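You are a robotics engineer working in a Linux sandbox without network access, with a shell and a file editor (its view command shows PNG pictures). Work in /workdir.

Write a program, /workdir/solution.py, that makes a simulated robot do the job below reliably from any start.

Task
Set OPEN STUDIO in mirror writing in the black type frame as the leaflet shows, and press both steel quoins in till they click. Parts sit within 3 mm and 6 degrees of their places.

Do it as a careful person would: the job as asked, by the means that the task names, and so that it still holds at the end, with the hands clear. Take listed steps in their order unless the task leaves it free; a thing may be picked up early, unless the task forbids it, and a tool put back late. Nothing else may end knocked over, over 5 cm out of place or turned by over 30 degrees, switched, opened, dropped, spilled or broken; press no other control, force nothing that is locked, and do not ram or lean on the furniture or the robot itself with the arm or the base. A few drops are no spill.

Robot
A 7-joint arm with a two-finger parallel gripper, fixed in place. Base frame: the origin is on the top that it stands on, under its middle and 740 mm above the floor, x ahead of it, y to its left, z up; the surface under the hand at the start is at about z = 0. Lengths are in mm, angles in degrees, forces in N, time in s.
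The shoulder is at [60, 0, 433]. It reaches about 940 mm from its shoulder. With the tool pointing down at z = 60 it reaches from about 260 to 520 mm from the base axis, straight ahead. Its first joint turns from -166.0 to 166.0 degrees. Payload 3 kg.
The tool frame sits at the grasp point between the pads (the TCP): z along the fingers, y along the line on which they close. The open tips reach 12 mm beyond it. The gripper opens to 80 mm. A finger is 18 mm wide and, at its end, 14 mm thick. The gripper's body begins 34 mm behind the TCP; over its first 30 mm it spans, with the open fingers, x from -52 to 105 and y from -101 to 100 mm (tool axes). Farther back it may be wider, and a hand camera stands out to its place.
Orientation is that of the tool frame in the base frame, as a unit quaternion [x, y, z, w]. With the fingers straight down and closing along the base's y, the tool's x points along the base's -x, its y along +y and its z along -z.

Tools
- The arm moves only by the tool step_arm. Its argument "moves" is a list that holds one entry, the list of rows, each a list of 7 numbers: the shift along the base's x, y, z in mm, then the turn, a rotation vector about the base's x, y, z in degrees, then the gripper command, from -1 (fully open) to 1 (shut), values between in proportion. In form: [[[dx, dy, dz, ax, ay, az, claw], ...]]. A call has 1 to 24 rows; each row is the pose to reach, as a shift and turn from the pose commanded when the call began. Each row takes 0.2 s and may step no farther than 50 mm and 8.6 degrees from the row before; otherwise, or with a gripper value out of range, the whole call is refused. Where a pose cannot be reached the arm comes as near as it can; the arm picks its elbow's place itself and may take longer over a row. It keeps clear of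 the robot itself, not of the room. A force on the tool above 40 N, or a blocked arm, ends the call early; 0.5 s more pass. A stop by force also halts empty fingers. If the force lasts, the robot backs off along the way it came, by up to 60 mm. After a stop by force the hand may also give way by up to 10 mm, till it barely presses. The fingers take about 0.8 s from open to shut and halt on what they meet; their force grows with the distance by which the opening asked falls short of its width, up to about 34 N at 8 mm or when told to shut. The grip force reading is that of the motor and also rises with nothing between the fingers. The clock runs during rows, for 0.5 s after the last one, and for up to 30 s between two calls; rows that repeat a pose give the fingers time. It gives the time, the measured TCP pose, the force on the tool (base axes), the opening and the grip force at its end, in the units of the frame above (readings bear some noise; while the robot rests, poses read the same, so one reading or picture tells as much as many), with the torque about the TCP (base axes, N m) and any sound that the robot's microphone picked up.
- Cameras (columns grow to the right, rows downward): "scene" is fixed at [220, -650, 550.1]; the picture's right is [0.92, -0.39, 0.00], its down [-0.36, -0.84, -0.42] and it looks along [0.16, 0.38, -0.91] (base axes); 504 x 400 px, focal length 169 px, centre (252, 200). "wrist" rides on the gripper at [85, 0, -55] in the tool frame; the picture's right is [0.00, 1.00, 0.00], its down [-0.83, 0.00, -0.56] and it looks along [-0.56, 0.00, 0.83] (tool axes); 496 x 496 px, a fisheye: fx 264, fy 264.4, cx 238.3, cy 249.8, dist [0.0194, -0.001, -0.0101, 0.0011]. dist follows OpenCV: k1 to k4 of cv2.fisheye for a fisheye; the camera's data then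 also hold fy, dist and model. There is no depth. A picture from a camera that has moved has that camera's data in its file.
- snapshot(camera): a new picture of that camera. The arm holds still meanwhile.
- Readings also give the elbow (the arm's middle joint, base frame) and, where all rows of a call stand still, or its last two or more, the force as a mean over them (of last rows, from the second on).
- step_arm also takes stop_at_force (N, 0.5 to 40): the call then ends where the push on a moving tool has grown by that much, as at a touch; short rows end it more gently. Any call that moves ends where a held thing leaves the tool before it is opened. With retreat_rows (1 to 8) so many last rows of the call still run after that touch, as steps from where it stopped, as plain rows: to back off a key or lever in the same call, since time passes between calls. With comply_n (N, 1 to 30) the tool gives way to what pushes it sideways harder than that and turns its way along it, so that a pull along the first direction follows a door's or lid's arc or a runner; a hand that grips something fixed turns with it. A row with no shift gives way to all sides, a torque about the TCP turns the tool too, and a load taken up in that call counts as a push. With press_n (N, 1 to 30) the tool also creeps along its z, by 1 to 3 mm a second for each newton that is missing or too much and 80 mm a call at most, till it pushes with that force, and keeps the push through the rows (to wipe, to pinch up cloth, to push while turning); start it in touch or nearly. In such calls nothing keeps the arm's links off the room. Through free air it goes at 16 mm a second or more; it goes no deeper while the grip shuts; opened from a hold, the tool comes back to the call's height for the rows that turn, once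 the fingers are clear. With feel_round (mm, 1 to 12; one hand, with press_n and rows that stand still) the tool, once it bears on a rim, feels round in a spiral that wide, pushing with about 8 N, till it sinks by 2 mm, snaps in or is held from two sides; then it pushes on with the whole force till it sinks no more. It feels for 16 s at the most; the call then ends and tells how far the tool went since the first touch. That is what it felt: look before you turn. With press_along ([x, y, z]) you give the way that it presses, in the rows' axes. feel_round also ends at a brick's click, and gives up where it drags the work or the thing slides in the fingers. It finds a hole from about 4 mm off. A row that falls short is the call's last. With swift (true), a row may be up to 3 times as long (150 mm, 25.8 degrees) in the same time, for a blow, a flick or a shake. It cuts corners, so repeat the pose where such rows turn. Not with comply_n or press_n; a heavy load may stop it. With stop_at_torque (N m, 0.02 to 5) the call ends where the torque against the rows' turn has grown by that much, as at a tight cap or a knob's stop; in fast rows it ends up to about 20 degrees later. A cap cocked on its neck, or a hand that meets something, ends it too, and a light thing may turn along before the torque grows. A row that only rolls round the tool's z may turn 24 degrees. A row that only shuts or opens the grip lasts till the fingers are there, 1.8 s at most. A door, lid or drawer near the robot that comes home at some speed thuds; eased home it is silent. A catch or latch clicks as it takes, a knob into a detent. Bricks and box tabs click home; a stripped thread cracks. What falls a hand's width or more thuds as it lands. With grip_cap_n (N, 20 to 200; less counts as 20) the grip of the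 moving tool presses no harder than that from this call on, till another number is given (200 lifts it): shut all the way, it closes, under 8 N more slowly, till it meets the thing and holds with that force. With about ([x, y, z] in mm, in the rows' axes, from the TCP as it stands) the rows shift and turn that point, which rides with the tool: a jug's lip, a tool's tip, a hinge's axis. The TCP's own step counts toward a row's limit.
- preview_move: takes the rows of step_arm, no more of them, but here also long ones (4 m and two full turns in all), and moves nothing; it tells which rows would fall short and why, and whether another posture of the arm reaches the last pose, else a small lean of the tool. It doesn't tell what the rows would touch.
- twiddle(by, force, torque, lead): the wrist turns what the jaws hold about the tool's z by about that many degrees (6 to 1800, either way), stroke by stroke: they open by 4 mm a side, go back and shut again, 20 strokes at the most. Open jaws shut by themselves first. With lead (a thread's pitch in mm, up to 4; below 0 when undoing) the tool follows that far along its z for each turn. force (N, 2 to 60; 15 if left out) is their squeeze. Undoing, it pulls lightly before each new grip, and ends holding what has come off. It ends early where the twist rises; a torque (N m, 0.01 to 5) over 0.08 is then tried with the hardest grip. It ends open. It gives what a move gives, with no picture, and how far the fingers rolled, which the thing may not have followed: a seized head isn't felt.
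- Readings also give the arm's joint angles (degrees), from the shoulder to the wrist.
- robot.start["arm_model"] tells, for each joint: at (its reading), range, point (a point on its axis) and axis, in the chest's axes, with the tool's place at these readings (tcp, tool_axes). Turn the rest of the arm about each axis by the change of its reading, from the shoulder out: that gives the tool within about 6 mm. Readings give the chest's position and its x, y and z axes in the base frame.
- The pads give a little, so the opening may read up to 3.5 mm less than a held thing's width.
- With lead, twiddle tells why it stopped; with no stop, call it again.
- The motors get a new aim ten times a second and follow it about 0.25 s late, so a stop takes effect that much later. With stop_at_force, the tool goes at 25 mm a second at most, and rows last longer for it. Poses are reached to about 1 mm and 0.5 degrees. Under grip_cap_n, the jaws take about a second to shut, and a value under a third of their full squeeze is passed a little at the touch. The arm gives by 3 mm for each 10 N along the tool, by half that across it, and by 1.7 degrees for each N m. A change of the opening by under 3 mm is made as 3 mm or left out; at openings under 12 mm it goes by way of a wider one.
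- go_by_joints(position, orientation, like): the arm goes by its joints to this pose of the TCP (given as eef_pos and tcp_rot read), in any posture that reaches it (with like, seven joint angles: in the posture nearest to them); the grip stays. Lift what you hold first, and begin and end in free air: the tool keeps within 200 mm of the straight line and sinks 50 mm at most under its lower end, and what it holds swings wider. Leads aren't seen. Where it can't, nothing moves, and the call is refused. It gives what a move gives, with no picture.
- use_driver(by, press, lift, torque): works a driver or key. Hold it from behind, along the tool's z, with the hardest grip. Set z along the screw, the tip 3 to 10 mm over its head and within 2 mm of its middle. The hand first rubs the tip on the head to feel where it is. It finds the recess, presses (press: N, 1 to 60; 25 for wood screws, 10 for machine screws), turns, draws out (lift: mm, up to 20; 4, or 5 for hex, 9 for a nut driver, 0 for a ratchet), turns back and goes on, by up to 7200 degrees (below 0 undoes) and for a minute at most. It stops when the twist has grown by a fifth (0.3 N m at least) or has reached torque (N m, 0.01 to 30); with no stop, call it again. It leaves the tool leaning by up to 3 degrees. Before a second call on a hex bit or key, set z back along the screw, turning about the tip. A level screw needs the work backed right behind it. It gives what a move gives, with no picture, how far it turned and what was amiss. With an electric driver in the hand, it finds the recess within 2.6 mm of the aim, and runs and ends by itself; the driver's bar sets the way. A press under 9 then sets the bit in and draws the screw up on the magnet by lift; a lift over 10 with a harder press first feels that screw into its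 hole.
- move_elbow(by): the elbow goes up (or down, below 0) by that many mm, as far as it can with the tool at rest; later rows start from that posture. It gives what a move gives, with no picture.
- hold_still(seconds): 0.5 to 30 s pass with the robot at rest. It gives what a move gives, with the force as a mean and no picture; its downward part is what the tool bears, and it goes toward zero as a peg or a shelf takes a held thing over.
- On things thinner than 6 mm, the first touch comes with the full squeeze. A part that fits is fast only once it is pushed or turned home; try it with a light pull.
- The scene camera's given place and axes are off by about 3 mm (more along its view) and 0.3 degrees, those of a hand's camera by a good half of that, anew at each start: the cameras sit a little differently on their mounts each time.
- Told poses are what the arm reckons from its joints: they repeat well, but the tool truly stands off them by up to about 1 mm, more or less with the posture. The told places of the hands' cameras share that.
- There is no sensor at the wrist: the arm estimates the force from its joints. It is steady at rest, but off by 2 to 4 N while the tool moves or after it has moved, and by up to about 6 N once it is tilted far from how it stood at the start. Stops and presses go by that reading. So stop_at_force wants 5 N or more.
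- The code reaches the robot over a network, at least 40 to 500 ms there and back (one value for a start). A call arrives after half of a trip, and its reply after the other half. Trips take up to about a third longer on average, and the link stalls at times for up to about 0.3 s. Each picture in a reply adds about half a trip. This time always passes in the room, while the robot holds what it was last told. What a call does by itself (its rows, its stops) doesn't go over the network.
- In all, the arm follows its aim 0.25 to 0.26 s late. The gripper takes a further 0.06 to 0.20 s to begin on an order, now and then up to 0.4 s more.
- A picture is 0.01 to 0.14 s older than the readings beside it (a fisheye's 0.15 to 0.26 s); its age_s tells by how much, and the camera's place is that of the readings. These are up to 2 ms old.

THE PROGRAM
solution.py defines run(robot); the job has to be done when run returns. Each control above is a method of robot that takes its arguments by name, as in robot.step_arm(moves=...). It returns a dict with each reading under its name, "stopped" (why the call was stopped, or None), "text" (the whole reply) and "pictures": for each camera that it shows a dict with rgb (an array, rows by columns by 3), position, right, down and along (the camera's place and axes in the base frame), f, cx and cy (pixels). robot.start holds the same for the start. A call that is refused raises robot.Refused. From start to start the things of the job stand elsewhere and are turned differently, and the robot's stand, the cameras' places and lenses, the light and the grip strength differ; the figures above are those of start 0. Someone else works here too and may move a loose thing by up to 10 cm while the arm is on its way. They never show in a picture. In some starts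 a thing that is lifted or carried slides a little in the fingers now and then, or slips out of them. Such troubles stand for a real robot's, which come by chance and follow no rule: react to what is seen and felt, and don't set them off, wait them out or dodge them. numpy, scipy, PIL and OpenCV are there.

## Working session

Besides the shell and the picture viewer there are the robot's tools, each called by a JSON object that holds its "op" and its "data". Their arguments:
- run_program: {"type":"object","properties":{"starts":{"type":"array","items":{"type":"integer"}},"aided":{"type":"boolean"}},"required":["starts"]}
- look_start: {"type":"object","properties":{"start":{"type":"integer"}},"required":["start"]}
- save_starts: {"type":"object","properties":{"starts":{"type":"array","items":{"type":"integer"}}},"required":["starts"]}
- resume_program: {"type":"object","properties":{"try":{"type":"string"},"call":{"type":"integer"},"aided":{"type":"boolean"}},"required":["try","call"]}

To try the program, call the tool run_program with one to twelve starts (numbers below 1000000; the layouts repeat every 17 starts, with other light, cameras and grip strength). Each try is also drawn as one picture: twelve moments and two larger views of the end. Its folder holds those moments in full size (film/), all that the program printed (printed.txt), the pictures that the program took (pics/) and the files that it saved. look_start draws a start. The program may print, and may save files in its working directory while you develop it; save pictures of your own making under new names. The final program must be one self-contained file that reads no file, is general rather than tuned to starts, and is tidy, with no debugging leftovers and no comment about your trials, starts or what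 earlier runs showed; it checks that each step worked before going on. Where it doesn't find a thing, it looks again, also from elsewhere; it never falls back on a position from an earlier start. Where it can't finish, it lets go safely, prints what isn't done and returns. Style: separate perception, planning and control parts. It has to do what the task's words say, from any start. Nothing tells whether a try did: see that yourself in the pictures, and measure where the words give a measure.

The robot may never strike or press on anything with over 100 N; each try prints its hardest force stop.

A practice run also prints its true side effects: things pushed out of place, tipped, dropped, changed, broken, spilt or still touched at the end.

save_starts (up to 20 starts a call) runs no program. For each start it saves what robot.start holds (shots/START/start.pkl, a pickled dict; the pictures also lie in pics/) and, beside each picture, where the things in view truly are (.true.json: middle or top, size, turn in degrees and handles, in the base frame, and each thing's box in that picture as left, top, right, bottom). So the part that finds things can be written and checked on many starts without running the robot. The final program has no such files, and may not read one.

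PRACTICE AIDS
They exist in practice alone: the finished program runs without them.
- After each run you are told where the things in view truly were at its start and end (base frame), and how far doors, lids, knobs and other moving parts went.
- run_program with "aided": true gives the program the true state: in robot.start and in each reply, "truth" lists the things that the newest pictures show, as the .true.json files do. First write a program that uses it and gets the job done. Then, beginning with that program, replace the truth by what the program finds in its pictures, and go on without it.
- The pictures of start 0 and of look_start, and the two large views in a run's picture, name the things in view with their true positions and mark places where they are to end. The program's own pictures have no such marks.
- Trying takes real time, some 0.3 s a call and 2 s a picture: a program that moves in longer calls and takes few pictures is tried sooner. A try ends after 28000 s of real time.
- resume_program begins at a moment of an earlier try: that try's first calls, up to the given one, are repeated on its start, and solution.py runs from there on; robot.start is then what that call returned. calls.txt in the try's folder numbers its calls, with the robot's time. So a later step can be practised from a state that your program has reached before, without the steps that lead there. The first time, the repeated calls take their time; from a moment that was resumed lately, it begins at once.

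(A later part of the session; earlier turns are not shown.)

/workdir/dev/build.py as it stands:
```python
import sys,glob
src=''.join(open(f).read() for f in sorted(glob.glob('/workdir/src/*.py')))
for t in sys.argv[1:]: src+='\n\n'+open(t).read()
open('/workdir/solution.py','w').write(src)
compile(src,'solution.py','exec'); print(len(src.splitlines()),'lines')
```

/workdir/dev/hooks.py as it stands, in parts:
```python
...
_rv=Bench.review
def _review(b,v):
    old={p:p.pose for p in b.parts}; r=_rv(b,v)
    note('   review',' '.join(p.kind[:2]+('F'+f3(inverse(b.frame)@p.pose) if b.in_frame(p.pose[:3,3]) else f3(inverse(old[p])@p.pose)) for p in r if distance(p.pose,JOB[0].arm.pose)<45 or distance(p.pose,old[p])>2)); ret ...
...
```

{"op": "run_program", "data": {"starts": [51,52,53,54,55,57,58,59,62,64,65,67], "aided": true}}

```text
start 51: the program ran to its end; ended at 64 s after 60 calls; force stops 0; side effects: none; picture: runs/016_start51/film.png
truly, at the start (base frame, mm): type frame middle [311.0, -456.0, 9.0], turned -89.0 degrees; leaf block middle [321.0, -280.0, 17.0], turned -90.0 degrees; letter o block middle [321.0, -200.0, 17.0], turned -91.0 degrees; letter p block middle [241.0, -201.0, 17.0], turned -94.0 degrees; letter e block middle [401.0, -280.0, 17.0], turned -86.0 degrees; letter n block middle [401.0, -200.0, 17.0], turned -95.0 degrees; leaf block middle [230.0, -640.0, 17.0], turned -90.0 degrees; letter s block middle [241.0, -281.0, 17.0], turned -86.0 degrees; letter t block middle [321.0, -120.0, 17.0], turned -94.0 degrees; letter u block middle [105.0, -710.0, 12.0], turned 114.0 degrees; letter d block middle [401.0, -120.0, 17.0], turned -89.0 degrees; letter i block middle [165.0, -210.0, 12.0], turned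 157.0 degrees; letter o block middle [230.0, -760.0, 17.0], turned -91.0 degrees; narrow spacer bar middle [295.0, -705.0, 13.0], turned -90.0 degrees; wide spacer bar middle [345.0, -705.0, 13.0], turned -90.0 degrees; spring quoin middle [400.0, -650.0, 14.0], turned -90.0 degrees
truly, at the end (base frame, mm): type frame middle [311.0, -456.0, 9.0], turned -89.0 degrees; leaf block middle [321.0, -280.0, 17.0], turned -90.0 degrees; letter o block middle [321.0, -200.0, 17.0], turned -91.0 degrees; letter p block middle [241.0, -201.0, 17.0], turned -94.0 degrees; letter e block middle [401.0, -280.0, 17.0], turned -86.0 degrees; letter n block middle [401.0, -200.0, 17.0], turned -95.0 degrees; leaf block middle [230.0, -640.0, 17.0], turned -90.0 degrees; letter s block middle [241.0, -281.0, 17.0], turned -86.0 degrees; letter t block middle [321.0, -120.0, 17.0], turned -94.0 degrees; letter u block middle [105.0, -710.0, 12.0], turned 114.0 degrees; letter d block middle [401.0, -120.0, 17.0], turned -89.0 degrees; letter i block middle [165.0, -210.0, 12.0], turned 157.0 degrees; letter o block middle [230.0, -760.0, 17.0], turned -91.0 degrees; narrow spacer bar middle [295.0, -705.0, 13.0], turned -90.0 degrees; wide spacer bar middle [345.0, -705.0, 13.0], turned -90.0 degrees; spring quoin middle [400.0, -650.0, 14.0], turned -90.0 degrees

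start 52: the program ran to its end; ended at 72 s after 50 calls; force stops 0; side effects: none; picture: runs/016_start52/film.png
truly, at the start (base frame, mm): type frame middle [457.0, 306.0, 9.0], turned 61.0 degrees; leaf block middle [280.0, 315.0, 17.0], turned 0.0 degrees; letter o block middle [200.0, 315.0, 17.0], turned -1.0 degrees; letter p block middle [200.0, 235.0, 17.0], turned -4.0 degrees; letter e block middle [280.0, 395.0, 17.0], turned 4.0 degrees; letter n block middle [200.0, 395.0, 17.0], turned -5.0 degrees; leaf block middle [643.0, 233.0, 17.0], turned 1.0 degrees; letter s block middle [280.0, 235.0, 17.0], turned 4.0 degrees; letter t block middle [120.0, 315.0, 17.0], turned -4.0 degrees; letter u block middle [703.0, 234.0, 17.0], turned 2.0 degrees; letter d block middle [120.0, 395.0, 17.0], turned 1.0 degrees; letter i block middle [96.0, 254.0, 17.0], turned 55.0 degrees; letter o block middle [743.0, 142.0, 12.0], turned 101.0 degrees; narrow spacer bar middle [706.0, 299.0, 13.0], turned 1.0 degrees; wide spacer bar middle [705.0, 349.0, 13.0], turned 1.0 degrees; spring quoin middle [649.0, 403.0, 14.0], turned 1.0 degrees
truly, at the end (base frame, mm): type frame middle [457.0, 306.0, 9.0], turned 61.0 degrees; leaf block middle [266.0, 342.0, 17.0], turned -1.0 degrees; letter o block middle [200.0, 315.0, 17.0], turned -1.0 degrees; letter p block middle [200.0, 235.0, 17.0], turned -4.0 degrees; letter e block middle [280.0, 395.0, 17.0], turned 4.0 degrees; letter n block middle [200.0, 395.0, 17.0], turned -5.0 degrees; leaf block middle [643.0, 233.0, 17.0], turned 1.0 degrees; letter s block middle [280.0, 235.0, 17.0], turned 4.0 degrees; letter t block middle [120.0, 315.0, 17.0], turned -4.0 degrees; letter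 u block middle [703.0, 234.0, 17.0], turned 2.0 degrees; letter d block middle [120.0, 395.0, 17.0], turned 1.0 degrees; letter i block middle [96.0, 254.0, 17.0], turned 55.0 degrees; letter o block middle [743.0, 142.0, 12.0], turned 101.0 degrees; narrow spacer bar middle [706.0, 299.0, 13.0], turned 1.0 degrees; wide spacer bar middle [705.0, 349.0, 13.0], turned 1.0 degrees; spring quoin middle [649.0, 403.0, 14.0], turned 1.0 degrees

start 53: the program ran to its end; ended at 77 s after 50 calls; force stops 0; side effects: none; picture: runs/016_start53/film.png
truly, at the start (base frame, mm): type frame middle [449.0, 274.0, 9.0], turned 97.0 degrees; leaf block middle [289.0, 322.0, 17.0], turned -3.0 degrees; letter o block middle [209.0, 326.0, 17.0], turned -4.0 degrees; letter p block middle [206.0, 246.0, 17.0], turned -6.0 degrees; letter e block middle [292.0, 402.0, 17.0], turned 1.0 degrees; letter n block middle [212.0, 406.0, 17.0], turned -7.0 degrees; leaf block middle [640.0, 221.0, 17.0], turned 2.0 degrees; letter s block middle [286.0, 243.0, 17.0], turned 2.0 degrees; letter t block middle [129.0, 329.0, 17.0], turned -7.0 degrees; letter u block middle [813.0, 248.0, 17.0], turned 43.0 degrees; letter d block middle [133.0, 409.0, 17.0], turned -1.0 degrees; letter i block middle [148.0, 260.0, 17.0], turned 144.0 degrees; letter o block middle [725.0, 127.0, 12.0], turned 70.0 degrees; narrow spacer bar middle [703.0, 288.0, 13.0], turned 2.0 degrees; wide spacer bar middle [701.0, 338.0, 13.0], turned 2.0 degrees; spring quoin middle [644.0, 391.0, 14.0], turned 2.0 degrees
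truly, at the end (base frame, mm): type frame middle [449.0, 274.0, 9.0], turned 97.0 degrees; leaf block middle [289.0, 322.0, 17.0], turned -3.0 degrees; letter o block middle [209.0, 326.0, 17.0], turned -4.0 degrees; letter p block middle [206.0, 246.0, 17.0], turned -6.0 degrees; letter e block middle [292.0, 402.0, 17.0], turned 1.0 degrees; letter n block middle [212.0, 406.0, 17.0], turned -7.0 degrees; leaf block middle [640.0, 221.0, 17.0], turned 2.0 degrees; letter s block middle [286.0, 243.0, 17.0], turned 2.0 degrees; letter t block middle [129.0, 329.0, 17.0], turned -7.0 degrees; letter u block middle [813.0, 248.0, 17.0], turned 43.0 degrees; letter d block middle [133.0, 409.0, 17.0], turned -1.0 degrees; letter i block middle [148.0, 260.0, 17.0], turned 144.0 degrees; letter o block middle [725.0, 127.0, 12.0], turned 70.0 degrees; narrow spacer bar middle [703.0, 288.0, 13.0], turned 2.0 degrees; wide spacer bar middle [701.0, 338.0, 13.0], turned 2.0 degrees; spring quoin middle [644.0, 391.0, 14.0], turned 2.0 degrees

start 54: the program ran to its end; ended at 79 s after 45 calls; force stops 0; side effects: none; picture: runs/016_start54/film.png
truly, at the start (base frame, mm): type frame middle [355.0, -54.0, 9.0], turned -92.0 degrees; leaf block middle [328.0, 117.0, 17.0], turned -89.0 degrees; letter o block middle [326.0, 197.0, 17.0], turned -90.0 degrees; letter p block middle [246.0, 195.0, 17.0], turned -92.0 degrees; letter e block middle [408.0, 119.0, 17.0], turned -85.0 degrees; letter n block middle [406.0, 199.0, 17.0], turned -93.0 degrees; leaf block middle [217.0, -242.0, 17.0], turned -87.0 degrees; letter s block middle [248.0, 115.0, 17.0], turned -85.0 degrees; letter t block middle [324.0, 277.0, 17.0], turned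 -93.0 degrees; letter u block middle [221.0, -302.0, 17.0], turned -86.0 degrees; letter d block middle [404.0, 279.0, 17.0], turned -87.0 degrees; letter i block middle [212.0, 293.0, 17.0], turned -178.0 degrees; letter o block middle [243.0, -357.0, 17.0], turned -16.0 degrees; narrow spacer bar middle [286.0, -304.0, 13.0], turned -87.0 degrees; wide spacer bar middle [336.0, -301.0, 13.0], turned -87.0 degrees; spring quoin middle [388.0, -243.0, 14.0], turned -87.0 degrees
truly, at the end (base frame, mm): type frame middle [355.0, -54.0, 9.0], turned -92.0 degrees; leaf block middle [328.0, 117.0, 17.0], turned -89.0 degrees; letter o block middle [326.0, 197.0, 17.0], turned -90.0 degrees; letter p block middle [246.0, 195.0, 17.0], turned -92.0 degrees; letter e block middle [408.0, 119.0, 17.0], turned -85.0 degrees; letter n block middle [406.0, 199.0, 17.0], turned -93.0 degrees; letter s block middle [248.0, 115.0, 17.0], turned -85.0 degrees; letter t block middle [324.0, 277.0, 17.0], turned -93.0 degrees; letter d block middle [404.0, 279.0, 17.0], turned -87.0 degrees; letter i block middle [212.0, 293.0, 17.0], turned -178.0 degrees; letter o block middle [243.0, -357.0, 17.0], turned -16.0 degrees; letter tray middle [326.0, 202.0, 6.0], turned -89.0 degrees; type leaflet middle [571.0, -59.0, 133.0], turned -89.0 degrees; fern print tea towel middle [564.0, 372.0, 29.0], its own corners [[456.0, 404.0, 1.0], [532.0, 308.0, 1.0], [599.0, 311.0, 1.0], [549.0, 462.0, 1.0]], 22% lying open; spacer tray middle [307.0, -322.0, 6.0], turned -87.0 degrees

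start 55: the program ran to its end; ended at 74 s after 49 calls; force stops 0; side effects: none; picture: runs/016_start55/film.png
truly, at the start (base frame, mm): type frame middle [338.0, -458.0, 9.0], turned 166.0 degrees; leaf block middle [315.0, -280.0, 17.0], turned -90.0 degrees; letter o block middle [315.0, -200.0, 17.0], turned -91.0 degrees; letter p block middle [235.0, -200.0, 17.0], turned -94.0 degrees; letter e block middle [395.0, -280.0, 17.0], turned -86.0 degrees; letter n block middle [395.0, -200.0, 17.0], turned -95.0 degrees; leaf block middle [230.0, -640.0, 17.0], turned -90.0 degrees; letter s block middle [235.0, -280.0, 17.0], turned -86.0 degrees; letter t block middle [315.0, -120.0, 17.0], turned -94.0 degrees; letter u block middle [221.0, -741.0, 17.0], turned 82.0 degrees; letter d block middle [395.0, -120.0, 17.0], turned -89.0 degrees; letter i block middle [224.0, -151.0, 17.0], turned 178.0 degrees; letter o block middle [69.0, -723.0, 12.0], turned 174.0 degrees; narrow spacer bar middle [295.0, -705.0, 13.0], turned -90.0 degrees; wide spacer bar middle [345.0, -705.0, 13.0], turned -90.0 degrees; spring quoin middle [400.0, -650.0, 14.0], turned -90.0 degrees
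truly, at the end (base frame, mm): type frame middle [338.0, -458.0, 9.0], turned 166.0 degrees; leaf block middle [315.0, -280.0, 17.0], turned -90.0 degrees; letter o block middle [315.0, -200.0, 17.0], turned -91.0 degrees; letter p block middle [235.0, -200.0, 17.0], turned -94.0 degrees; letter e block middle [395.0, -280.0, 17.0], turned -86.0 degrees; letter n block middle [395.0, -200.0, 17.0], turned -95.0 degrees; leaf block middle [230.0, -640.0, 17.0], turned -90.0 degrees; letter s block middle [235.0, -280.0, 17.0], turned -86.0 degrees; letter t block middle [315.0, -120.0, 17.0], turned -94.0 degrees; letter u block middle [221.0, -741.0, 17.0], turned 82.0 degrees; letter d block middle [395.0, -120.0, 17.0], turned -89.0 degrees; letter i block middle [224.0, -151.0, 17.0], turned 178.0 degrees; letter o block middle [69.0, -723.0, 12.0], turned 174.0 degrees; narrow spacer bar middle [295.0, -705.0, 13.0], turned -90.0 degrees; wide spacer bar middle [345.0, -705.0, 13.0], turned -90.0 degrees; spring quoin middle [400.0, -650.0, 14.0], turned -90.0 degrees

start 57: the program ran to its end; ended at 69 s after 49 calls; force stops 0; side effects: none; picture: runs/016_start57/film.png
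truly, at the start (base frame, mm): type frame middle [473.0, 308.0, 9.0], turned -79.0 degrees; leaf block middle [289.0, 330.0, 17.0], turned 3.0 degrees; letter o block middle [209.0, 325.0, 17.0], turned 2.0 degrees; letter p block middle [178.0, 265.0, 17.0], turned -15.0 degrees; letter e block middle [285.0, 409.0, 17.0], turned 7.0 degrees; letter n block middle [205.0, 405.0, 17.0], turned -2.0 degrees; leaf block middle [640.0, 230.0, 17.0], turned 0.0 degrees; letter s block middle [293.0, 250.0, 17.0], turned 7.0 degrees; letter t block middle [129.0, 321.0, 17.0], turned -1.0 degrees; letter u block middle [700.0, 230.0, 17.0], turned 1.0 degrees; letter d block middle [125.0, 401.0, 17.0], turned 4.0 degrees; letter i block middle [108.0, 233.0, 17.0], turned -81.0 degrees; letter o block middle [728.0, 120.0, 12.0], turned 72.0 degrees; narrow spacer bar middle [705.0, 295.0, 13.0], turned 0.0 degrees; wide spacer bar middle [705.0, 345.0, 13.0], turned 0.0 degrees; spring quoin middle [650.0, 400.0, 14.0], turned 0.0 degrees
truly, at the end (base frame, mm): type frame middle [473.0, 308.0, 9.0], turned -79.0 degrees; leaf block middle [289.0, 330.0, 17.0], turned 3.0 degrees; letter o block middle [209.0, 325.0, 17.0], turned 2.0 degrees; letter p block middle [178.0, 265.0, 17.0], turned -15.0 degrees; letter e block middle [285.0, 409.0, 17.0], turned 7.0 degrees; letter n block middle [205.0, 405.0, 17.0], turned -2.0 degrees; leaf block middle [640.0, 230.0, 17.0], turned 0.0 degrees; letter s block middle [293.0, 250.0, 17.0], turned 7.0 degrees; letter t block middle [129.0, 321.0, 17.0], turned -1.0 degrees; letter u block middle [700.0, 230.0, 17.0], turned 1.0 degrees; letter d block middle [125.0, 401.0, 17.0], turned 4.0 degrees; letter i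 block middle [108.0, 233.0, 17.0], turned -81.0 degrees; letter o block middle [728.0, 120.0, 12.0], turned 72.0 degrees; narrow spacer bar middle [705.0, 295.0, 13.0], turned 0.0 degrees; wide spacer bar middle [705.0, 345.0, 13.0], turned 0.0 degrees; spring quoin middle [650.0, 400.0, 14.0], turned 0.0 degrees

start 58: the program ran to its end; ended at 67 s after 47 calls; force stops 0; side effects: none; picture: runs/016_start58/film.png
truly, at the start (base frame, mm): type frame middle [462.0, 342.0, 9.0], turned 0.0 degrees; leaf block middle [280.0, 315.0, 17.0], turned 0.0 degrees; letter o block middle [200.0, 315.0, 17.0], turned -1.0 degrees; letter p block middle [228.0, 251.0, 17.0], turned 40.0 degrees; letter e block middle [280.0, 395.0, 17.0], turned 4.0 degrees; letter n block middle [200.0, 395.0, 17.0], turned -5.0 degrees; leaf block middle [640.0, 230.0, 17.0], turned 0.0 degrees; letter s block middle [280.0, 235.0, 17.0], turned 4.0 degrees; letter t block middle [120.0, 315.0, 17.0], turned -4.0 degrees; letter u block middle [700.0, 230.0, 17.0], turned 1.0 degrees; letter d block middle [120.0, 395.0, 17.0], turned 1.0 degrees; letter i block middle [120.0, 235.0, 17.0], turned -5.0 degrees; letter o block middle [747.0, 134.0, 12.0], turned 112.0 degrees; narrow spacer bar middle [705.0, 295.0, 13.0], turned 0.0 degrees; wide spacer bar middle [705.0, 345.0, 13.0], turned 0.0 degrees; spring quoin middle [650.0, 400.0, 14.0], turned 0.0 degrees
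truly, at the end (base frame, mm): type frame middle [462.0, 342.0, 9.0], turned 0.0 degrees; leaf block middle [280.0, 315.0, 17.0], turned 0.0 degrees; letter o block middle [200.0, 315.0, 17.0], turned -1.0 degrees; letter p block middle [228.0, 251.0, 17.0], turned 40.0 degrees; letter e block middle [280.0, 395.0, 17.0], turned 4.0 degrees; letter n block middle [200.0, 395.0, 17.0], turned -5.0 degrees; leaf block middle [640.0, 230.0, 17.0], turned 0.0 degrees; letter s block middle [280.0, 235.0, 17.0], turned 4.0 degrees; letter t block middle [120.0, 315.0, 17.0], turned -4.0 degrees; letter u block middle [700.0, 230.0, 17.0], turned 1.0 degrees; letter d block middle [120.0, 395.0, 17.0], turned 1.0 degrees; letter i block middle [120.0, 235.0, 17.0], turned -5.0 degrees; letter o block middle [747.0, 134.0, 12.0], turned 112.0 degrees; narrow spacer bar middle [705.0, 295.0, 13.0], turned 0.0 degrees; wide spacer bar middle [705.0, 345.0, 13.0], turned 0.0 degrees; spring quoin middle [650.0, 400.0, 14.0], turned 0.0 degrees

start 59: the program ran to its end; ended at 80 s after 39 calls; force stops 0; side effects: none; picture: runs/016_start59/film.png
truly, at the start (base frame, mm): type frame middle [333.0, -152.0, 9.0], turned -87.0 degrees; leaf block middle [316.0, 12.0, 17.0], turned -94.0 degrees; letter o block middle [322.0, 92.0, 17.0], turned -95.0 degrees; letter p block middle [231.0, 120.0, 17.0], turned 75.0 degrees; letter e block middle [396.0, 6.0, 17.0], turned -90.0 degrees; letter n block middle [402.0, 86.0, 17.0], turned -99.0 degrees; leaf block middle [230.0, -340.0, 17.0], turned -90.0 degrees; letter s block middle [237.0, 17.0, 17.0], turned -90.0 degrees; letter t block middle [328.0, 171.0, 17.0], turned -98.0 degrees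; letter u block middle [104.0, -406.0, 12.0], turned -141.0 degrees; letter d block middle [407.0, 166.0, 17.0], turned -93.0 degrees; letter i block middle [271.0, 178.0, 17.0], turned -87.0 degrees; letter o block middle [254.0, -523.0, 17.0], turned -51.0 degrees; narrow spacer bar middle [295.0, -405.0, 13.0], turned -90.0 degrees; wide spacer bar middle [345.0, -405.0, 13.0], turned -90.0 degrees; spring quoin middle [400.0, -350.0, 14.0], turned -90.0 degrees
truly, at the end (base frame, mm): type frame middle [333.0, -152.0, 9.0], turned -87.0 degrees; leaf block middle [316.0, 12.0, 17.0], turned -94.0 degrees; letter o block middle [322.0, 92.0, 17.0], turned -95.0 degrees; letter p block middle [231.0, 120.0, 17.0], turned 75.0 degrees; letter e block middle [396.0, 6.0, 17.0], turned -90.0 degrees; letter n block middle [402.0, 86.0, 17.0], turned -99.0 degrees; leaf block middle [230.0, -340.0, 17.0], turned -90.0 degrees; letter s block middle [237.0, 17.0, 17.0], turned -90.0 degrees; letter t block middle [328.0, 171.0, 17.0], turned -98.0 degrees; letter u block middle [104.0, -406.0, 12.0], turned -141.0 degrees; letter d block middle [407.0, 166.0, 17.0], turned -93.0 degrees; letter o block middle [254.0, -523.0, 17.0], turned -51.0 degrees; narrow spacer bar middle [295.0, -405.0, 13.0], turned -90.0 degrees; wide spacer bar middle [345.0, -405.0, 13.0], turned -90.0 degrees; spring quoin middle [400.0, -350.0, 14.0], turned -90.0 degrees; spring quoin middle [400.0, -440.0, 14.0], turned -90.0 degrees

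start 62: the program ran to its end; ended at 85 s after 40 calls; force stops 0; side effects: none; picture: runs/016_start62/film.png
truly, at the start (base frame, mm): type frame middle [274.0, 197.0, 9.0], turned 60.0 degrees; leaf block middle [138.0, 308.0, 17.0], turned -45.0 degrees; letter o block middle [81.0, 364.0, 17.0], turned -46.0 degrees; letter p block middle [25.0, 308.0, 17.0], turned -49.0 degrees; letter e block middle [194.0, 364.0, 17.0], turned -41.0 degrees; letter n block middle [138.0, 421.0, 17.0], turned -50.0 degrees; leaf block middle [332.0, -7.0, 17.0], turned -45.0 degrees; letter s block middle [81.0, 251.0, 17.0], turned -41.0 degrees; letter t block middle [25.0, 421.0, 17.0], turned -49.0 degrees; letter u block middle [313.0, -113.0, 12.0], turned -71.0 degrees; letter d block middle [81.0, 477.0, 17.0], turned -44.0 degrees; letter i block middle [-37.0, 339.0, 17.0], turned 24.0 degrees; letter o block middle [459.0, -108.0, 17.0], turned 69.0 degrees; narrow spacer bar middle [424.0, -7.0, 13.0], turned -45.0 degrees; wide spacer bar middle [460.0, 28.0, 13.0], turned -45.0 degrees; spring quoin middle [460.0, 106.0, 14.0], turned -45.0 degrees
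truly, at the end (base frame, mm): type frame middle [274.0, 197.0, 9.0], turned 60.0 degrees; leaf block middle [138.0, 308.0, 17.0], turned -45.0 degrees; letter o block middle [81.0, 364.0, 17.0], turned -46.0 degrees; letter p block middle [25.0, 308.0, 17.0], turned -49.0 degrees; letter e block middle [194.0, 364.0, 17.0], turned -41.0 degrees; letter n block middle [138.0, 421.0, 17.0], turned -50.0 degrees; letter s block middle [81.0, 251.0, 17.0], turned -41.0 degrees; letter t block middle [25.0, 421.0, 17.0], turned -49.0 degrees; letter d block middle [81.0, 477.0, 17.0], turned -44.0 degrees; letter i block middle [-37.0, 339.0, 17.0], turned 24.0 degrees; letter o block middle [459.0, -108.0, 17.0], turned 69.0 degrees; spring quoin middle [460.0, 106.0, 14.0], turned -45.0 degrees; spring quoin middle [523.0, 42.0, 14.0], turned -45.0 degrees; letter tray middle [78.0, 368.0, 6.0], turned -45.0 degrees; type leaflet middle [445.0, 360.0, 133.0], turned -45.0 degrees; fern print tea towel middle [136.0, 662.0, 29.0], its own corners [[36.0, 608.0, 1.0], [158.0, 594.0, 1.0], [203.0, 644.0, 1.0], [62.0, 715.0, 1.0]], 22% lying open

start 64: the program ran to its end; ended at 84 s after 50 calls; force stops 0; side effects: none; picture: runs/016_start64/film.png
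truly, at the start (base frame, mm): type frame middle [448.0, 335.0, 9.0], turned 84.0 degrees; leaf block middle [280.0, 315.0, 17.0], turned 0.0 degrees; letter o block middle [200.0, 315.0, 17.0], turned -1.0 degrees; letter p block middle [178.0, 257.0, 17.0], turned 5.0 degrees; letter e block middle [280.0, 395.0, 17.0], turned 4.0 degrees; letter n block middle [200.0, 395.0, 17.0], turned -5.0 degrees; leaf block middle [640.0, 230.0, 17.0], turned 0.0 degrees; letter s block middle [280.0, 235.0, 17.0], turned 4.0 degrees; letter t block middle [120.0, 315.0, 17.0], turned -4.0 degrees; letter u block middle [788.0, 239.0, 17.0], turned 55.0 degrees; letter d block middle [120.0, 395.0, 17.0], turned 1.0 degrees; letter i block middle [96.0, 230.0, 17.0], turned 124.0 degrees; letter o block middle [722.0, 135.0, 12.0], turned 105.0 degrees; narrow spacer bar middle [705.0, 295.0, 13.0], turned 0.0 degrees; wide spacer bar middle [705.0, 345.0, 13.0], turned 0.0 degrees; spring quoin middle [650.0, 400.0, 14.0], turned 0.0 degrees
truly, at the end (base frame, mm): type frame middle [448.0, 335.0, 9.0], turned 84.0 degrees; leaf block middle [260.0, 338.0, 17.0], turned 2.0 degrees; letter o block middle [200.0, 315.0, 17.0], turned -1.0 degrees; letter p block middle [178.0, 257.0, 17.0], turned 5.0 degrees; letter e block middle [280.0, 395.0, 17.0], turned 4.0 degrees; letter n block middle [200.0, 395.0, 17.0], turned -5.0 degrees; leaf block middle [640.0, 230.0, 17.0], turned 0.0 degrees; letter s block middle [280.0, 235.0, 17.0], turned 4.0 degrees; letter t block middle [120.0, 315.0, 17.0], turned -4.0 degrees; letter u block middle [788.0, 239.0, 17.0], turned 55.0 degrees; letter d block middle [120.0, 395.0, 17.0], turned 1.0 degrees; letter i block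 middle [96.0, 230.0, 17.0], turned 124.0 degrees; letter o block middle [722.0, 135.0, 12.0], turned 105.0 degrees; narrow spacer bar middle [705.0, 295.0, 13.0], turned 0.0 degrees; wide spacer bar middle [705.0, 345.0, 13.0], turned 0.0 degrees; spring quoin middle [650.0, 400.0, 14.0], turned 0.0 degrees

start 65: the program ran to its end; ended at 64 s after 59 calls; force stops 0; side effects: none; picture: runs/016_start65/film.png
truly, at the start (base frame, mm): type frame middle [99.0, 534.0, 9.0], turned 44.0 degrees; leaf block middle [-25.0, 421.0, 17.0], turned 45.0 degrees; letter o block middle [-81.0, 364.0, 17.0], turned 44.0 degrees; letter p block middle [-6.0, 317.0, 17.0], turned 0.0 degrees; letter e block middle [-81.0, 477.0, 17.0], turned 49.0 degrees; letter n block middle [-138.0, 421.0, 17.0], turned 40.0 degrees; leaf block middle [290.0, 615.0, 17.0], turned 45.0 degrees; letter s block middle [32.0, 364.0, 17.0], turned 49.0 degrees; letter t block middle [-138.0, 308.0, 17.0], turned 41.0 degrees; letter u block middle [423.0, 629.0, 12.0], turned -67.0 degrees; letter d block middle [-194.0, 364.0, 17.0], turned 46.0 degrees; letter i block middle [-81.0, 251.0, 17.0], turned 40.0 degrees; letter o block middle [404.0, 730.0, 17.0], turned 163.0 degrees; narrow spacer bar middle [290.0, 707.0, 13.0], turned 45.0 degrees; wide spacer bar middle [255.0, 742.0, 13.0], turned 45.0 degrees; spring quoin middle [177.0, 742.0, 14.0], turned 45.0 degrees
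truly, at the end (base frame, mm): type frame middle [99.0, 534.0, 9.0], turned 44.0 degrees; leaf block middle [-25.0, 421.0, 17.0], turned 45.0 degrees; letter o block middle [-81.0, 364.0, 17.0], turned 44.0 degrees; letter p block middle [-6.0, 317.0, 17.0], turned 0.0 degrees; letter e block middle [-81.0, 477.0, 17.0], turned 49.0 degrees; letter n block middle [-138.0, 421.0, 17.0], turned 40.0 degrees; leaf block middle [290.0, 615.0, 17.0], turned 45.0 degrees; letter s block middle [32.0, 364.0, 17.0], turned 49.0 degrees; letter t block middle [-138.0, 308.0, 17.0], turned 41.0 degrees; letter u block middle [423.0, 629.0, 12.0], turned -67.0 degrees; letter d block middle [-194.0, 364.0, 17.0], turned 46.0 degrees; letter i block middle [-81.0, 251.0, 17.0], turned 40.0 degrees; letter o block middle [404.0, 730.0, 17.0], turned 163.0 degrees; narrow spacer bar middle [290.0, 707.0, 13.0], turned 45.0 degrees; wide spacer bar middle [255.0, 742.0, 13.0], turned 45.0 degrees; spring quoin middle [177.0, 742.0, 14.0], turned 45.0 degrees

start 67: the program ran to its end; ended at 67 s after 49 calls; force stops 0; side effects: none; picture: runs/016_start67/film.png
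truly, at the start (base frame, mm): type frame middle [525.0, -119.0, 9.0], turned 108.0 degrees; leaf block middle [421.0, 25.0, 17.0], turned -45.0 degrees; letter o block middle [364.0, 81.0, 17.0], turned -46.0 degrees; letter p block middle [308.0, 25.0, 17.0], turned -49.0 degrees; letter e block middle [477.0, 81.0, 17.0], turned -41.0 degrees; letter n block middle [421.0, 138.0, 17.0], turned -50.0 degrees; leaf block middle [615.0, -290.0, 17.0], turned -45.0 degrees; letter s block middle [364.0, -32.0, 17.0], turned -41.0 degrees; letter t block middle [308.0, 138.0, 17.0], turned -49.0 degrees; letter u block middle [564.0, -445.0, 12.0], turned -150.0 degrees; letter d block middle [364.0, 194.0, 17.0], turned -44.0 degrees; letter i block middle [240.0, 59.0, 17.0], turned -165.0 degrees; letter o block middle [692.0, -327.0, 17.0], turned -130.0 degrees; narrow spacer bar middle [707.0, -290.0, 13.0], turned -45.0 degrees; wide spacer bar middle [742.0, -255.0, 13.0], turned -45.0 degrees; spring quoin middle [742.0, -177.0, 14.0], turned -45.0 degrees
truly, at the end (base frame, mm): type frame middle [525.0, -119.0, 9.0], turned 108.0 degrees; leaf block middle [421.0, 25.0, 17.0], turned -45.0 degrees; letter o block middle [364.0, 81.0, 17.0], turned -46.0 degrees; letter p block middle [308.0, 25.0, 17.0], turned -49.0 degrees; letter e block middle [477.0, 81.0, 17.0], turned -41.0 degrees; letter n block middle [421.0, 138.0, 17.0], turned -50.0 degrees; leaf block middle [615.0, -290.0, 17.0], turned -45.0 degrees; letter s block middle [364.0, -32.0, 17.0], turned -41.0 degrees; letter t block middle [308.0, 138.0, 17.0], turned -49.0 degrees; letter u block middle [564.0, -445.0, 12.0], turned -150.0 degrees; letter d block middle [364.0, 194.0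, 17.0], turned -44.0 degrees; letter i block middle [240.0, 59.0, 17.0], turned -165.0 degrees; letter o block middle [692.0, -327.0, 17.0], turned -130.0 degrees; narrow spacer bar middle [707.0, -290.0, 13.0], turned -45.0 degrees; wide spacer bar middle [742.0, -255.0, 13.0], turned -45.0 degrees; spring quoin middle [742.0, -177.0, 14.0], turned -45.0 degrees
```

```bash
cd /workdir; tail -12 runs/016_start51/dev.txt | cut -c1-200 | head -11; grep -c CRASH runs/016_*/dev.txt; python3 dev/sum.py runs/016_* | grep -v worst | cut -c1-200
```

```text
       ~~~~~~~~~^^^^^^^^^^^^^^^^^^^^^^^^^^^^^^^^^^^^^^^^^^^^^^^^^^^^^^^^^^^^^^^^^^^^^^^^^^^
  File "solution.py", line 1522, in take
    arm, grip = self.arm, self.approach(part, options)
                          ~~~~~~~~~~~~~^^^^^^^^^^^^^^^
  File "solution.py", line 1778, in _approach
    g=_ap(j,part,o)
  File "solution.py", line 1511, in approach
    if part not in bench.review(arm.look(), part):
                   ~~~~~~~~~~~~^^^^^^^^^^^^^^^^^^
TypeError: _review() takes 2 positional arguments but 3 were given

runs/016_start51/dev.txt:1
runs/016_start52/dev.txt:1
runs/016_start53/dev.txt:1
runs/016_start54/dev.txt:1
runs/016_start55/dev.txt:1
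runs/016_start57/dev.txt:1
runs/016_start58/dev.txt:1
runs/016_start59/dev.txt:1
runs/016_start62/dev.txt:1
runs/016_start64/dev.txt:1
runs/016_start65/dev.txt:1
runs/016_start67/dev.txt:1
## 016_start51 L0 63s 
   60:CRASH Traceback (most recent call last): 
## 016_start52 L1 72s 
   45:FORGET I (574.7,331.3,0.0|151.1); 50:CRASH Traceback (most recent call last): 
## 016_start53 L2 76s 
   50:CRASH Traceback (most recent call last): 
## 016_start54 L3 79s 
   45:CRASH Traceback (most recent call last): 
## 016_start55 L4 74s 
   49:CRASH Traceback (most recent call last): 
## 016_start57 L6 69s 
   49:CRASH Traceback (most recent call last): 
## 016_start58 L7 67s 
   47:CRASH Traceback (most recent call last): 
## 016_start59 L8 80s 
   39:CRASH Traceback (most recent call last): 
## 016_start62 L11 84s 
   40:CRASH Traceback (most recent call last): 
## 016_start64 L13 83s 
   50:CRASH Traceback (most recent call last): 
## 016_start65 L14 64s 
   59:CRASH Traceback (most recent call last): 
## 016_start67 L16 67s 
   49:CRASH Traceback (most recent call last): 
```

```bash
cd /workdir; sed -i 's/^def _review(b,v):/def _review(b,v,*a):/; s/r=_rv(b,v)$/r=_rv(b,v,*a)/' dev/hooks.py; grep -n "_rv" dev/hooks.py; python3 dev/build.py dev/hooks.py; grep -n "discover\|FORGET\|snap" runs/016_start52/dev.txt | cut -c1-150
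```

```text
54:_rv=Bench.review
56:    old={p:p.pose for p in b.parts}; r=_rv(b,v,*a)
1801 lines
3:4  snap 0 visit/map_bench
7:7  snap 1 visit/calibrate
25:26  snap 2 visit/calibrate
29:31  snap 3 visit/calibrate
33:35  snap 4 visit/search_at
35:   discover missing ['leaf', 'O', 'narrow spacer', 'U', 'I', 'wide spacer', 'quoin']
38:39  snap 5 visit/search_at
40:   discover missing ['leaf', 'O', 'narrow spacer', 'U', 'I', 'wide spacer', 'quoin']
42:42  snap 6 visit/search_at
44:   discover missing ['leaf', 'O', 'U']
46:45  snap 7 visit/search_at
47:   FORGET I (574.7,331.3,0.0|151.1)
48:   discover missing ['I']
50:   discover missing ['I']
55:50  snap 8 approach/_approach
```

{"op": "run_program", "data": {"starts": [55,62,64], "aided": true}}

```text
start 55: the program ran to its end; ended at 985 s after 592 calls; force stops 0; side effects: none; picture: runs/017_start55/film.png
truly, at the start (base frame, mm): type frame middle [338.0, -458.0, 9.0], turned 166.0 degrees; leaf block middle [315.0, -280.0, 17.0], turned -90.0 degrees; letter o block middle [315.0, -200.0, 17.0], turned -91.0 degrees; letter p block middle [235.0, -200.0, 17.0], turned -94.0 degrees; letter e block middle [395.0, -280.0, 17.0], turned -86.0 degrees; letter n block middle [395.0, -200.0, 17.0], turned -95.0 degrees; leaf block middle [230.0, -640.0, 17.0], turned -90.0 degrees; letter s block middle [235.0, -280.0, 17.0], turned -86.0 degrees; letter t block middle [315.0, -120.0, 17.0], turned -94.0 degrees; letter u block middle [221.0, -741.0, 17.0], turned 82.0 degrees; letter d block middle [395.0, -120.0, 17.0], turned -89.0 degrees; letter i block middle [224.0, -151.0, 17.0], turned 178.0 degrees; letter o block middle [69.0, -723.0, 12.0], turned 174.0 degrees; narrow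 spacer bar middle [295.0, -705.0, 13.0], turned -90.0 degrees; wide spacer bar middle [345.0, -705.0, 13.0], turned -90.0 degrees; spring quoin middle [400.0, -650.0, 14.0], turned -90.0 degrees
truly, at the end (base frame, mm): type frame middle [338.0, -459.0, 9.0], turned 166.0 degrees; leaf block middle [259.0, -488.0, 15.0], turned 166.0 degrees; letter o block middle [286.0, -495.0, 15.0], turned 166.0 degrees; letter p block middle [314.0, -502.0, 15.0], turned 166.0 degrees; letter e block middle [336.0, -508.0, 15.0], turned 166.0 degrees; letter n block middle [363.0, -515.0, 15.0], turned 166.0 degrees; leaf block middle [391.0, -522.0, 15.0], turned -14.0 degrees; letter s block middle [275.0, -437.0, 15.0], turned 166.0 degrees; letter t block middle [300.0, -443.0, 15.0], turned 166.0 degrees; letter u block middle [326.0, -450.0, 15.0], turned 166.0 degrees; letter d block middle [354.0, -457.0, 15.0], turned 166.0 degrees; letter i block middle [376.0, -462.0, 15.0], turned 166.0 degrees; letter o block middle [398.0, -468.0, 15.0], turned 166.0 degrees; narrow spacer bar middle [332.0, -479.0, 11.0], turned -14.0 degrees; wide spacer bar middle [346.0, -425.0, 11.0], turned -14.0 degrees; spring quoin middle [314.0, -394.0, 12.0], turned -14.0 degrees
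Stopped: the I part could not be set: the I part cannot be reached.
Not done: I, quoin

start 62: the program ran to its end; ended at 1052 s after 744 calls; force stops 0; side effects: none; picture: runs/017_start62/film.png
truly, at the start (base frame, mm): type frame middle [274.0, 197.0, 9.0], turned 60.0 degrees; leaf block middle [138.0, 308.0, 17.0], turned -45.0 degrees; letter o block middle [81.0, 364.0, 17.0], turned -46.0 degrees; letter p block middle [25.0, 308.0, 17.0], turned -49.0 degrees; letter e block middle [194.0, 364.0, 17.0], turned -41.0 degrees; letter n block middle [138.0, 421.0, 17.0], turned -50.0 degrees; leaf block middle [332.0, -7.0, 17.0], turned -45.0 degrees; letter s block middle [81.0, 251.0, 17.0], turned -41.0 degrees; letter t block middle [25.0, 421.0, 17.0], turned -49.0 degrees; letter u block middle [313.0, -113.0, 12.0], turned -71.0 degrees; letter d block middle [81.0, 477.0, 17.0], turned -44.0 degrees; letter i block middle [-37.0, 339.0, 17.0], turned 24.0 degrees; letter o block middle [459.0, -108.0, 17.0], turned 69.0 degrees; narrow spacer bar middle [424.0, -7.0, 13.0], turned -45.0 degrees; wide spacer bar middle [460.0, 28.0, 13.0], turned -45.0 degrees; spring quoin middle [460.0, 106.0, 14.0], turned -45.0 degrees
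truly, at the end (base frame, mm): type frame middle [274.0, 198.0, 9.0], turned 60.0 degrees; leaf block middle [268.0, 281.0, 15.0], turned -120.0 degrees; letter o block middle [254.0, 257.0, 15.0], turned -120.0 degrees; letter p block middle [239.0, 232.0, 15.0], turned 60.0 degrees; letter e block middle [228.0, 212.0, 15.0], turned 60.0 degrees; letter n block middle [213.0, 188.0, 15.0], turned 59.0 degrees; leaf block middle [199.0, 163.0, 15.0], turned 59.0 degrees; letter s block middle [81.0, 251.0, 17.0], turned -41.0 degrees; letter t block middle [25.0, 421.0, 17.0], turned -49.0 degrees; letter u block middle [313.0, -113.0, 12.0], turned -71.0 degrees; letter d block middle [81.0, 477.0, 17.0], turned -44.0 degrees; letter i block middle [-37.0, 339.0, 17.0], turned 24.0 degrees; narrow spacer bar middle [424.0, -7.0, 13.0], turned -45.0 degrees; wide spacer bar middle [460.0, 28.0, 13.0], turned -45.0 degrees; spring quoin middle [460.0, 106.0, 14.0], turned -45.0 degrees; spring quoin middle [523.0, 42.0, 14.0], turned -45.0 degrees
Stopped: the narrow spacer part could not be set: the narrow spacer part cannot be reached.
Not done: narrow spacer, S, T, U, D, I, O, wide spacer, quoin, quoin

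start 64: the program ran to its end; ended at 913 s after 570 calls; force stops 0; side effects: none; picture: runs/017_start64/film.png
truly, at the start (base frame, mm): type frame middle [448.0, 335.0, 9.0], turned 84.0 degrees; leaf block middle [280.0, 315.0, 17.0], turned 0.0 degrees; letter o block middle [200.0, 315.0, 17.0], turned -1.0 degrees; letter p block middle [178.0, 257.0, 17.0], turned 5.0 degrees; letter e block middle [280.0, 395.0, 17.0], turned 4.0 degrees; letter n block middle [200.0, 395.0, 17.0], turned -5.0 degrees; leaf block middle [640.0, 230.0, 17.0], turned 0.0 degrees; letter s block middle [280.0, 235.0, 17.0], turned 4.0 degrees; letter t block middle [120.0, 315.0, 17.0], turned -4.0 degrees; letter u block middle [788.0, 239.0, 17.0], turned 55.0 degrees; letter d block middle [120.0, 395.0, 17.0], turned 1.0 degrees; letter i block middle [96.0, 230.0, 17.0], turned 124.0 degrees; letter o block middle [722.0, 135.0, 12.0], turned 105.0 degrees; narrow spacer bar middle [705.0, 295.0, 13.0], turned 0.0 degrees; wide spacer bar middle [705.0, 345.0, 13.0], turned 0.0 degrees; spring quoin middle [650.0, 400.0, 14.0], turned 0.0 degrees
truly, at the end (base frame, mm): type frame middle [448.0, 335.0, 9.0], turned 84.0 degrees; leaf block middle [409.0, 409.0, 15.0], turned -96.0 degrees; letter o block middle [406.0, 382.0, 15.0], turned -96.0 degrees; letter p block middle [402.0, 353.0, 15.0], turned 84.0 degrees; letter e block middle [400.0, 329.0, 15.0], turned 84.0 degrees; letter n block middle [398.0, 302.0, 15.0], turned 84.0 degrees; leaf block middle [394.0, 273.0, 15.0], turned 84.0 degrees; letter s block middle [662.0, 284.0, 17.0], turned 60.0 degrees; letter t block middle [120.0, 315.0, 17.0], turned -4.0 degrees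; letter u block middle [788.0, 239.0, 17.0], turned 55.0 degrees; letter d block middle [120.0, 395.0, 17.0], turned 1.0 degrees; letter i block middle [96.0, 230.0, 17.0], turned 124.0 degrees; letter o block middle [722.0, 135.0, 12.0], turned 105.0 degrees; narrow spacer bar middle [429.0, 337.0, 11.0], turned 84.0 degrees; wide spacer bar middle [705.0, 345.0, 13.0], turned 0.0 degrees; spring quoin middle [650.0, 400.0, 14.0], turned 0.0 degrees
Stopped: the S part could not be set: None.
Not done: S, T, U, D, I, O, wide spacer, quoin, quoin
```

```bash
cd /workdir; export OMP_NUM_THREADS=1; python3 dev/sum.py runs/017_* | cut -c1-900; sed -n '/== place 14/,$p' runs/017_start55/dev.txt | grep -v "PREVIEW" | sed -n '1,60p' | cut -c1-200
```

```text
## 017_start55 L4 985s Stopped: the I part could not be set: the I part cannot be reached. | Not done: I, quoin
   298:SLID S (-2.3,-0.2,0.2|0.1,0.0,-0.0) 0.85; 505:TROUBLE the quoin part was not where it had been; 517:SLID quoin (-0.9,-0.3,-0.9|-2.6,-0.1,-0.0) 0.95; 528:press_in  {'heard': 'snap'}  9: GUARD ; 564:TROUBLE the I part cannot be reached; 565:TROUBLE the I part cannot be reached; 591:TROUBLE the I part could not be set: the I part cannot be reached (+26 more)
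   worst [('qu', 77.8, 0), ('qu', 1.6, 0), ('E', 1.2, 0)] frame moved 1
## 017_start62 L11 1052s Stopped: the narrow spacer part could not be set: the narrow spacer part cannot be reached. | Not done: narrow spacer, S, T, U, D, I, O, wide spacer, 
   41:FORGET leaf (138.6,307.5,5.3|134.1); 41:TROUBLE the leaf part was not where it had been; 123:SLID P (-2.3,-0.1,-0.1|-0.0,0.2,-0.0) 0.87; 263:TROUBLE the narrow spacer part cannot be reached; 279:TROUBLE the narrow spacer part cannot be reached; 743:TROUBLE the narrow spacer part could not be set: the narrow spacer part cannot b (+29 more)
   worst [('D', 351.5, 104), ('T', 334.2, 109), ('U', 321.3, 131)] frame moved 1
## 017_start64 L13 913s Stopped: the S part could not be set: None. | Not done: S, T, U, D, I, O, wide spacer, quoin, quoin
   562:TROUBLE the S part could not be set: None 
   worst [('T', 343.3, 88), ('D', 340.8, 83), ('I', 360.1, 40)] frame moved 0
== place 14 quoin (38.8,-55.7,3.0|0.0)
499  777s approach F16.0,-93.3,159.7 f -1.0,0.5,-2.3 w 59.2   
501  781s travel 402.2,-649.9,70.8 f 0.7,0.3,-1.4 w 59.2   [-61, 64, -2, 72, 2, 44, -63]
502  snap 77 approach/_approach
   review 
504  783s travel 462.0,-650.7,160.2 f -0.5,-0.2,-1.6 w 59.2   [-57, 60, -2, 65, 2, 55, -59]
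505  snap 78 visit/search_at
   review 
   discover missing []
TROUBLE the quoin part was not where it had been
506  785s approach 461.6,-650.7,159.8 f -0.6,-0.3,-1.4 w 59.2   
508  786s travel 400.9,-650.6,70.2 f 0.0,-1.9,-2.2 w 59.2   [-61, 64, -2, 72, 2, 44, -64]
509  snap 79 approach/_approach
   review qu(0.4,-0.2,0.0|0.2)
   grip quoin lean 0 drag 0 skew 0 axis 0 h 20
510  788s take 402.0,-650.1,54.2 f 0.4,-0.3,-0.8 w 59.2   
511  791s take 402.0,-650.3,25.5 f -0.1,-0.6,-0.2 w 59.2   
512  792s take 402.1,-650.1,25.3 f 0.0,-0.9,-0.2 w 45.6   
513  795s take 401.5,-649.8,63.0 f 0.3,-2.1,-2.4 w 45.6   
515  798s travel F38.9,-57.0,61.5 f 0.0,1.0,-2.3 w 45.6   [-67, 37, 6, 136, -25, 8, -113]
516  799s move_elbow F38.9,-56.9,61.3 f 0.0,1.1,-2.2 w 45.6   [-67, 37, 6, 136, -25, 8, -113]
517  snap 80 inspect_frame/hover_over
   SLID quoin (-0.9,-0.3,-0.9|-2.6,-0.1,-0.0) 0.95
518  801s land F40.0,-57.1,52.1 f 1.2,-0.8,-1.7 w 45.6   
519  804s lower F39.6,-57.1,25.1 f 0.2,-0.0,2.1 w 45.6   
520  806s let_go F39.6,-57.2,25.2 f -0.4,1.6,-0.5 w 51.5   
521  807s rise F40.2,-57.1,68.3 f 0.7,-0.1,-1.8 w 51.5   
522  snap 81 inspect_frame/verify
   review quF(38.6,-56.8,2.8|0.2)
523  810s press_in F40.2,-57.9,68.3 f 0.5,-0.3,-1.7 w 0.0   
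525  811s travel F38.4,-56.2,61.7 f -0.9,1.4,-0.7 w 0.0   [-68, 37, 6, 136, -26, 9, -113]
526  812s move_elbow F38.3,-56.3,61.7 f -0.8,1.4,-0.7 w 0.0   [-68, 37, 6, 136, -26, 9, -113]
527  814s press_in F38.5,-56.7,35.9 f -0.6,1.3,-0.1 w 0.0   
528  817s press_in F38.6,-56.9,33.4 f 0.5,0.8,1.4 w 0.0 STOP stopped in row 9: GUARD EXTRA {'heard': 'snap'} 
529  818s press_in F38.8,-57.0,36.5 f 0.5,0.9,-2.1 w 0.0   
530  820s rise F38.8,-56.8,81.4 f -0.3,1.0,-1.5 w 0.0   
531  snap 82 inspect_frame/verify
   review quF(38.8,-56.1,2.8|-0.1)
== place 15 quoin (-38.8,-55.7,3.0|0.0)
532  823s approach F38.8,-57.1,81.3 f -0.3,1.1,-1.5 w 36.9   
534  826s travel 400.9,-736.5,73.2 f 0.9,0.8,-1.9 w 36.9   [-73, 73, 9, 67, -37, 14, -146]
535  826s move_elbow 400.9,-736.6,73.1 f 0.8,0.7,-1.6 w 36.9   [-73, 73, 9, 67, -37, 13, -146]
536  snap 83 approach/_approach
   review qu(-0.9,-0.4,0.0|0.4)
   grip quoin lean 30 drag 0 skew 18 axis 1 h 23
537  828s take 400.5,-737.4,56.6 f 0.8,-2.0,-1.2 w 36.9   
538  831s take 400.7,-737.9,27.5 f 1.1,0.5,-0.1 w 36.9   
539  832s take 400.6,-738.0,27.6 f 0.3,0.2,0.2 w 23.6   
540  834s take 401.0,-737.9,66.0 f 0.7,-0.2,-3.5 w 23.6   
542  837s travel 342.9,-693.7,66.1 f 0.4,-0.1,-3.0 w 23.6   [-84, 65, 13, 86, -45, 2, -156]
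543  838s move_elbow 343.1,-693.7,65.6 f -0.2,-0.1,-1.6 w 23.6   [-79, 64, 9, 88, -27, -1, -170]
544  842s lower 343.3,-693.4,27.8 f 0.7,-0.2,0.4 w 23.6   
545  843s let_go 343.3,-693.4,26.7 f 0.6,-0.4,-1.1 w 29.4   
546  845s rise 342.4,-693.3,72.2 f 0.8,-0.1,-2.2 w 29.4   
547  snap 84 verify/let_go
   review qu(-2.5,-0.5,0.0|0.5)
548  847s approach 342.6,-693.2,72.0 f 0.8,-0.2,-2.1 w 59.5   
550  851s travel 346.7,-697.7,70.0 f -0.5,-0.5,-2.0 w 59.5   [-64, 69, -6, 63, 7, 48, -101]
551  snap 85 approach/_approach
   review qu(0.1,-0.0,0.0|-0.0)
```

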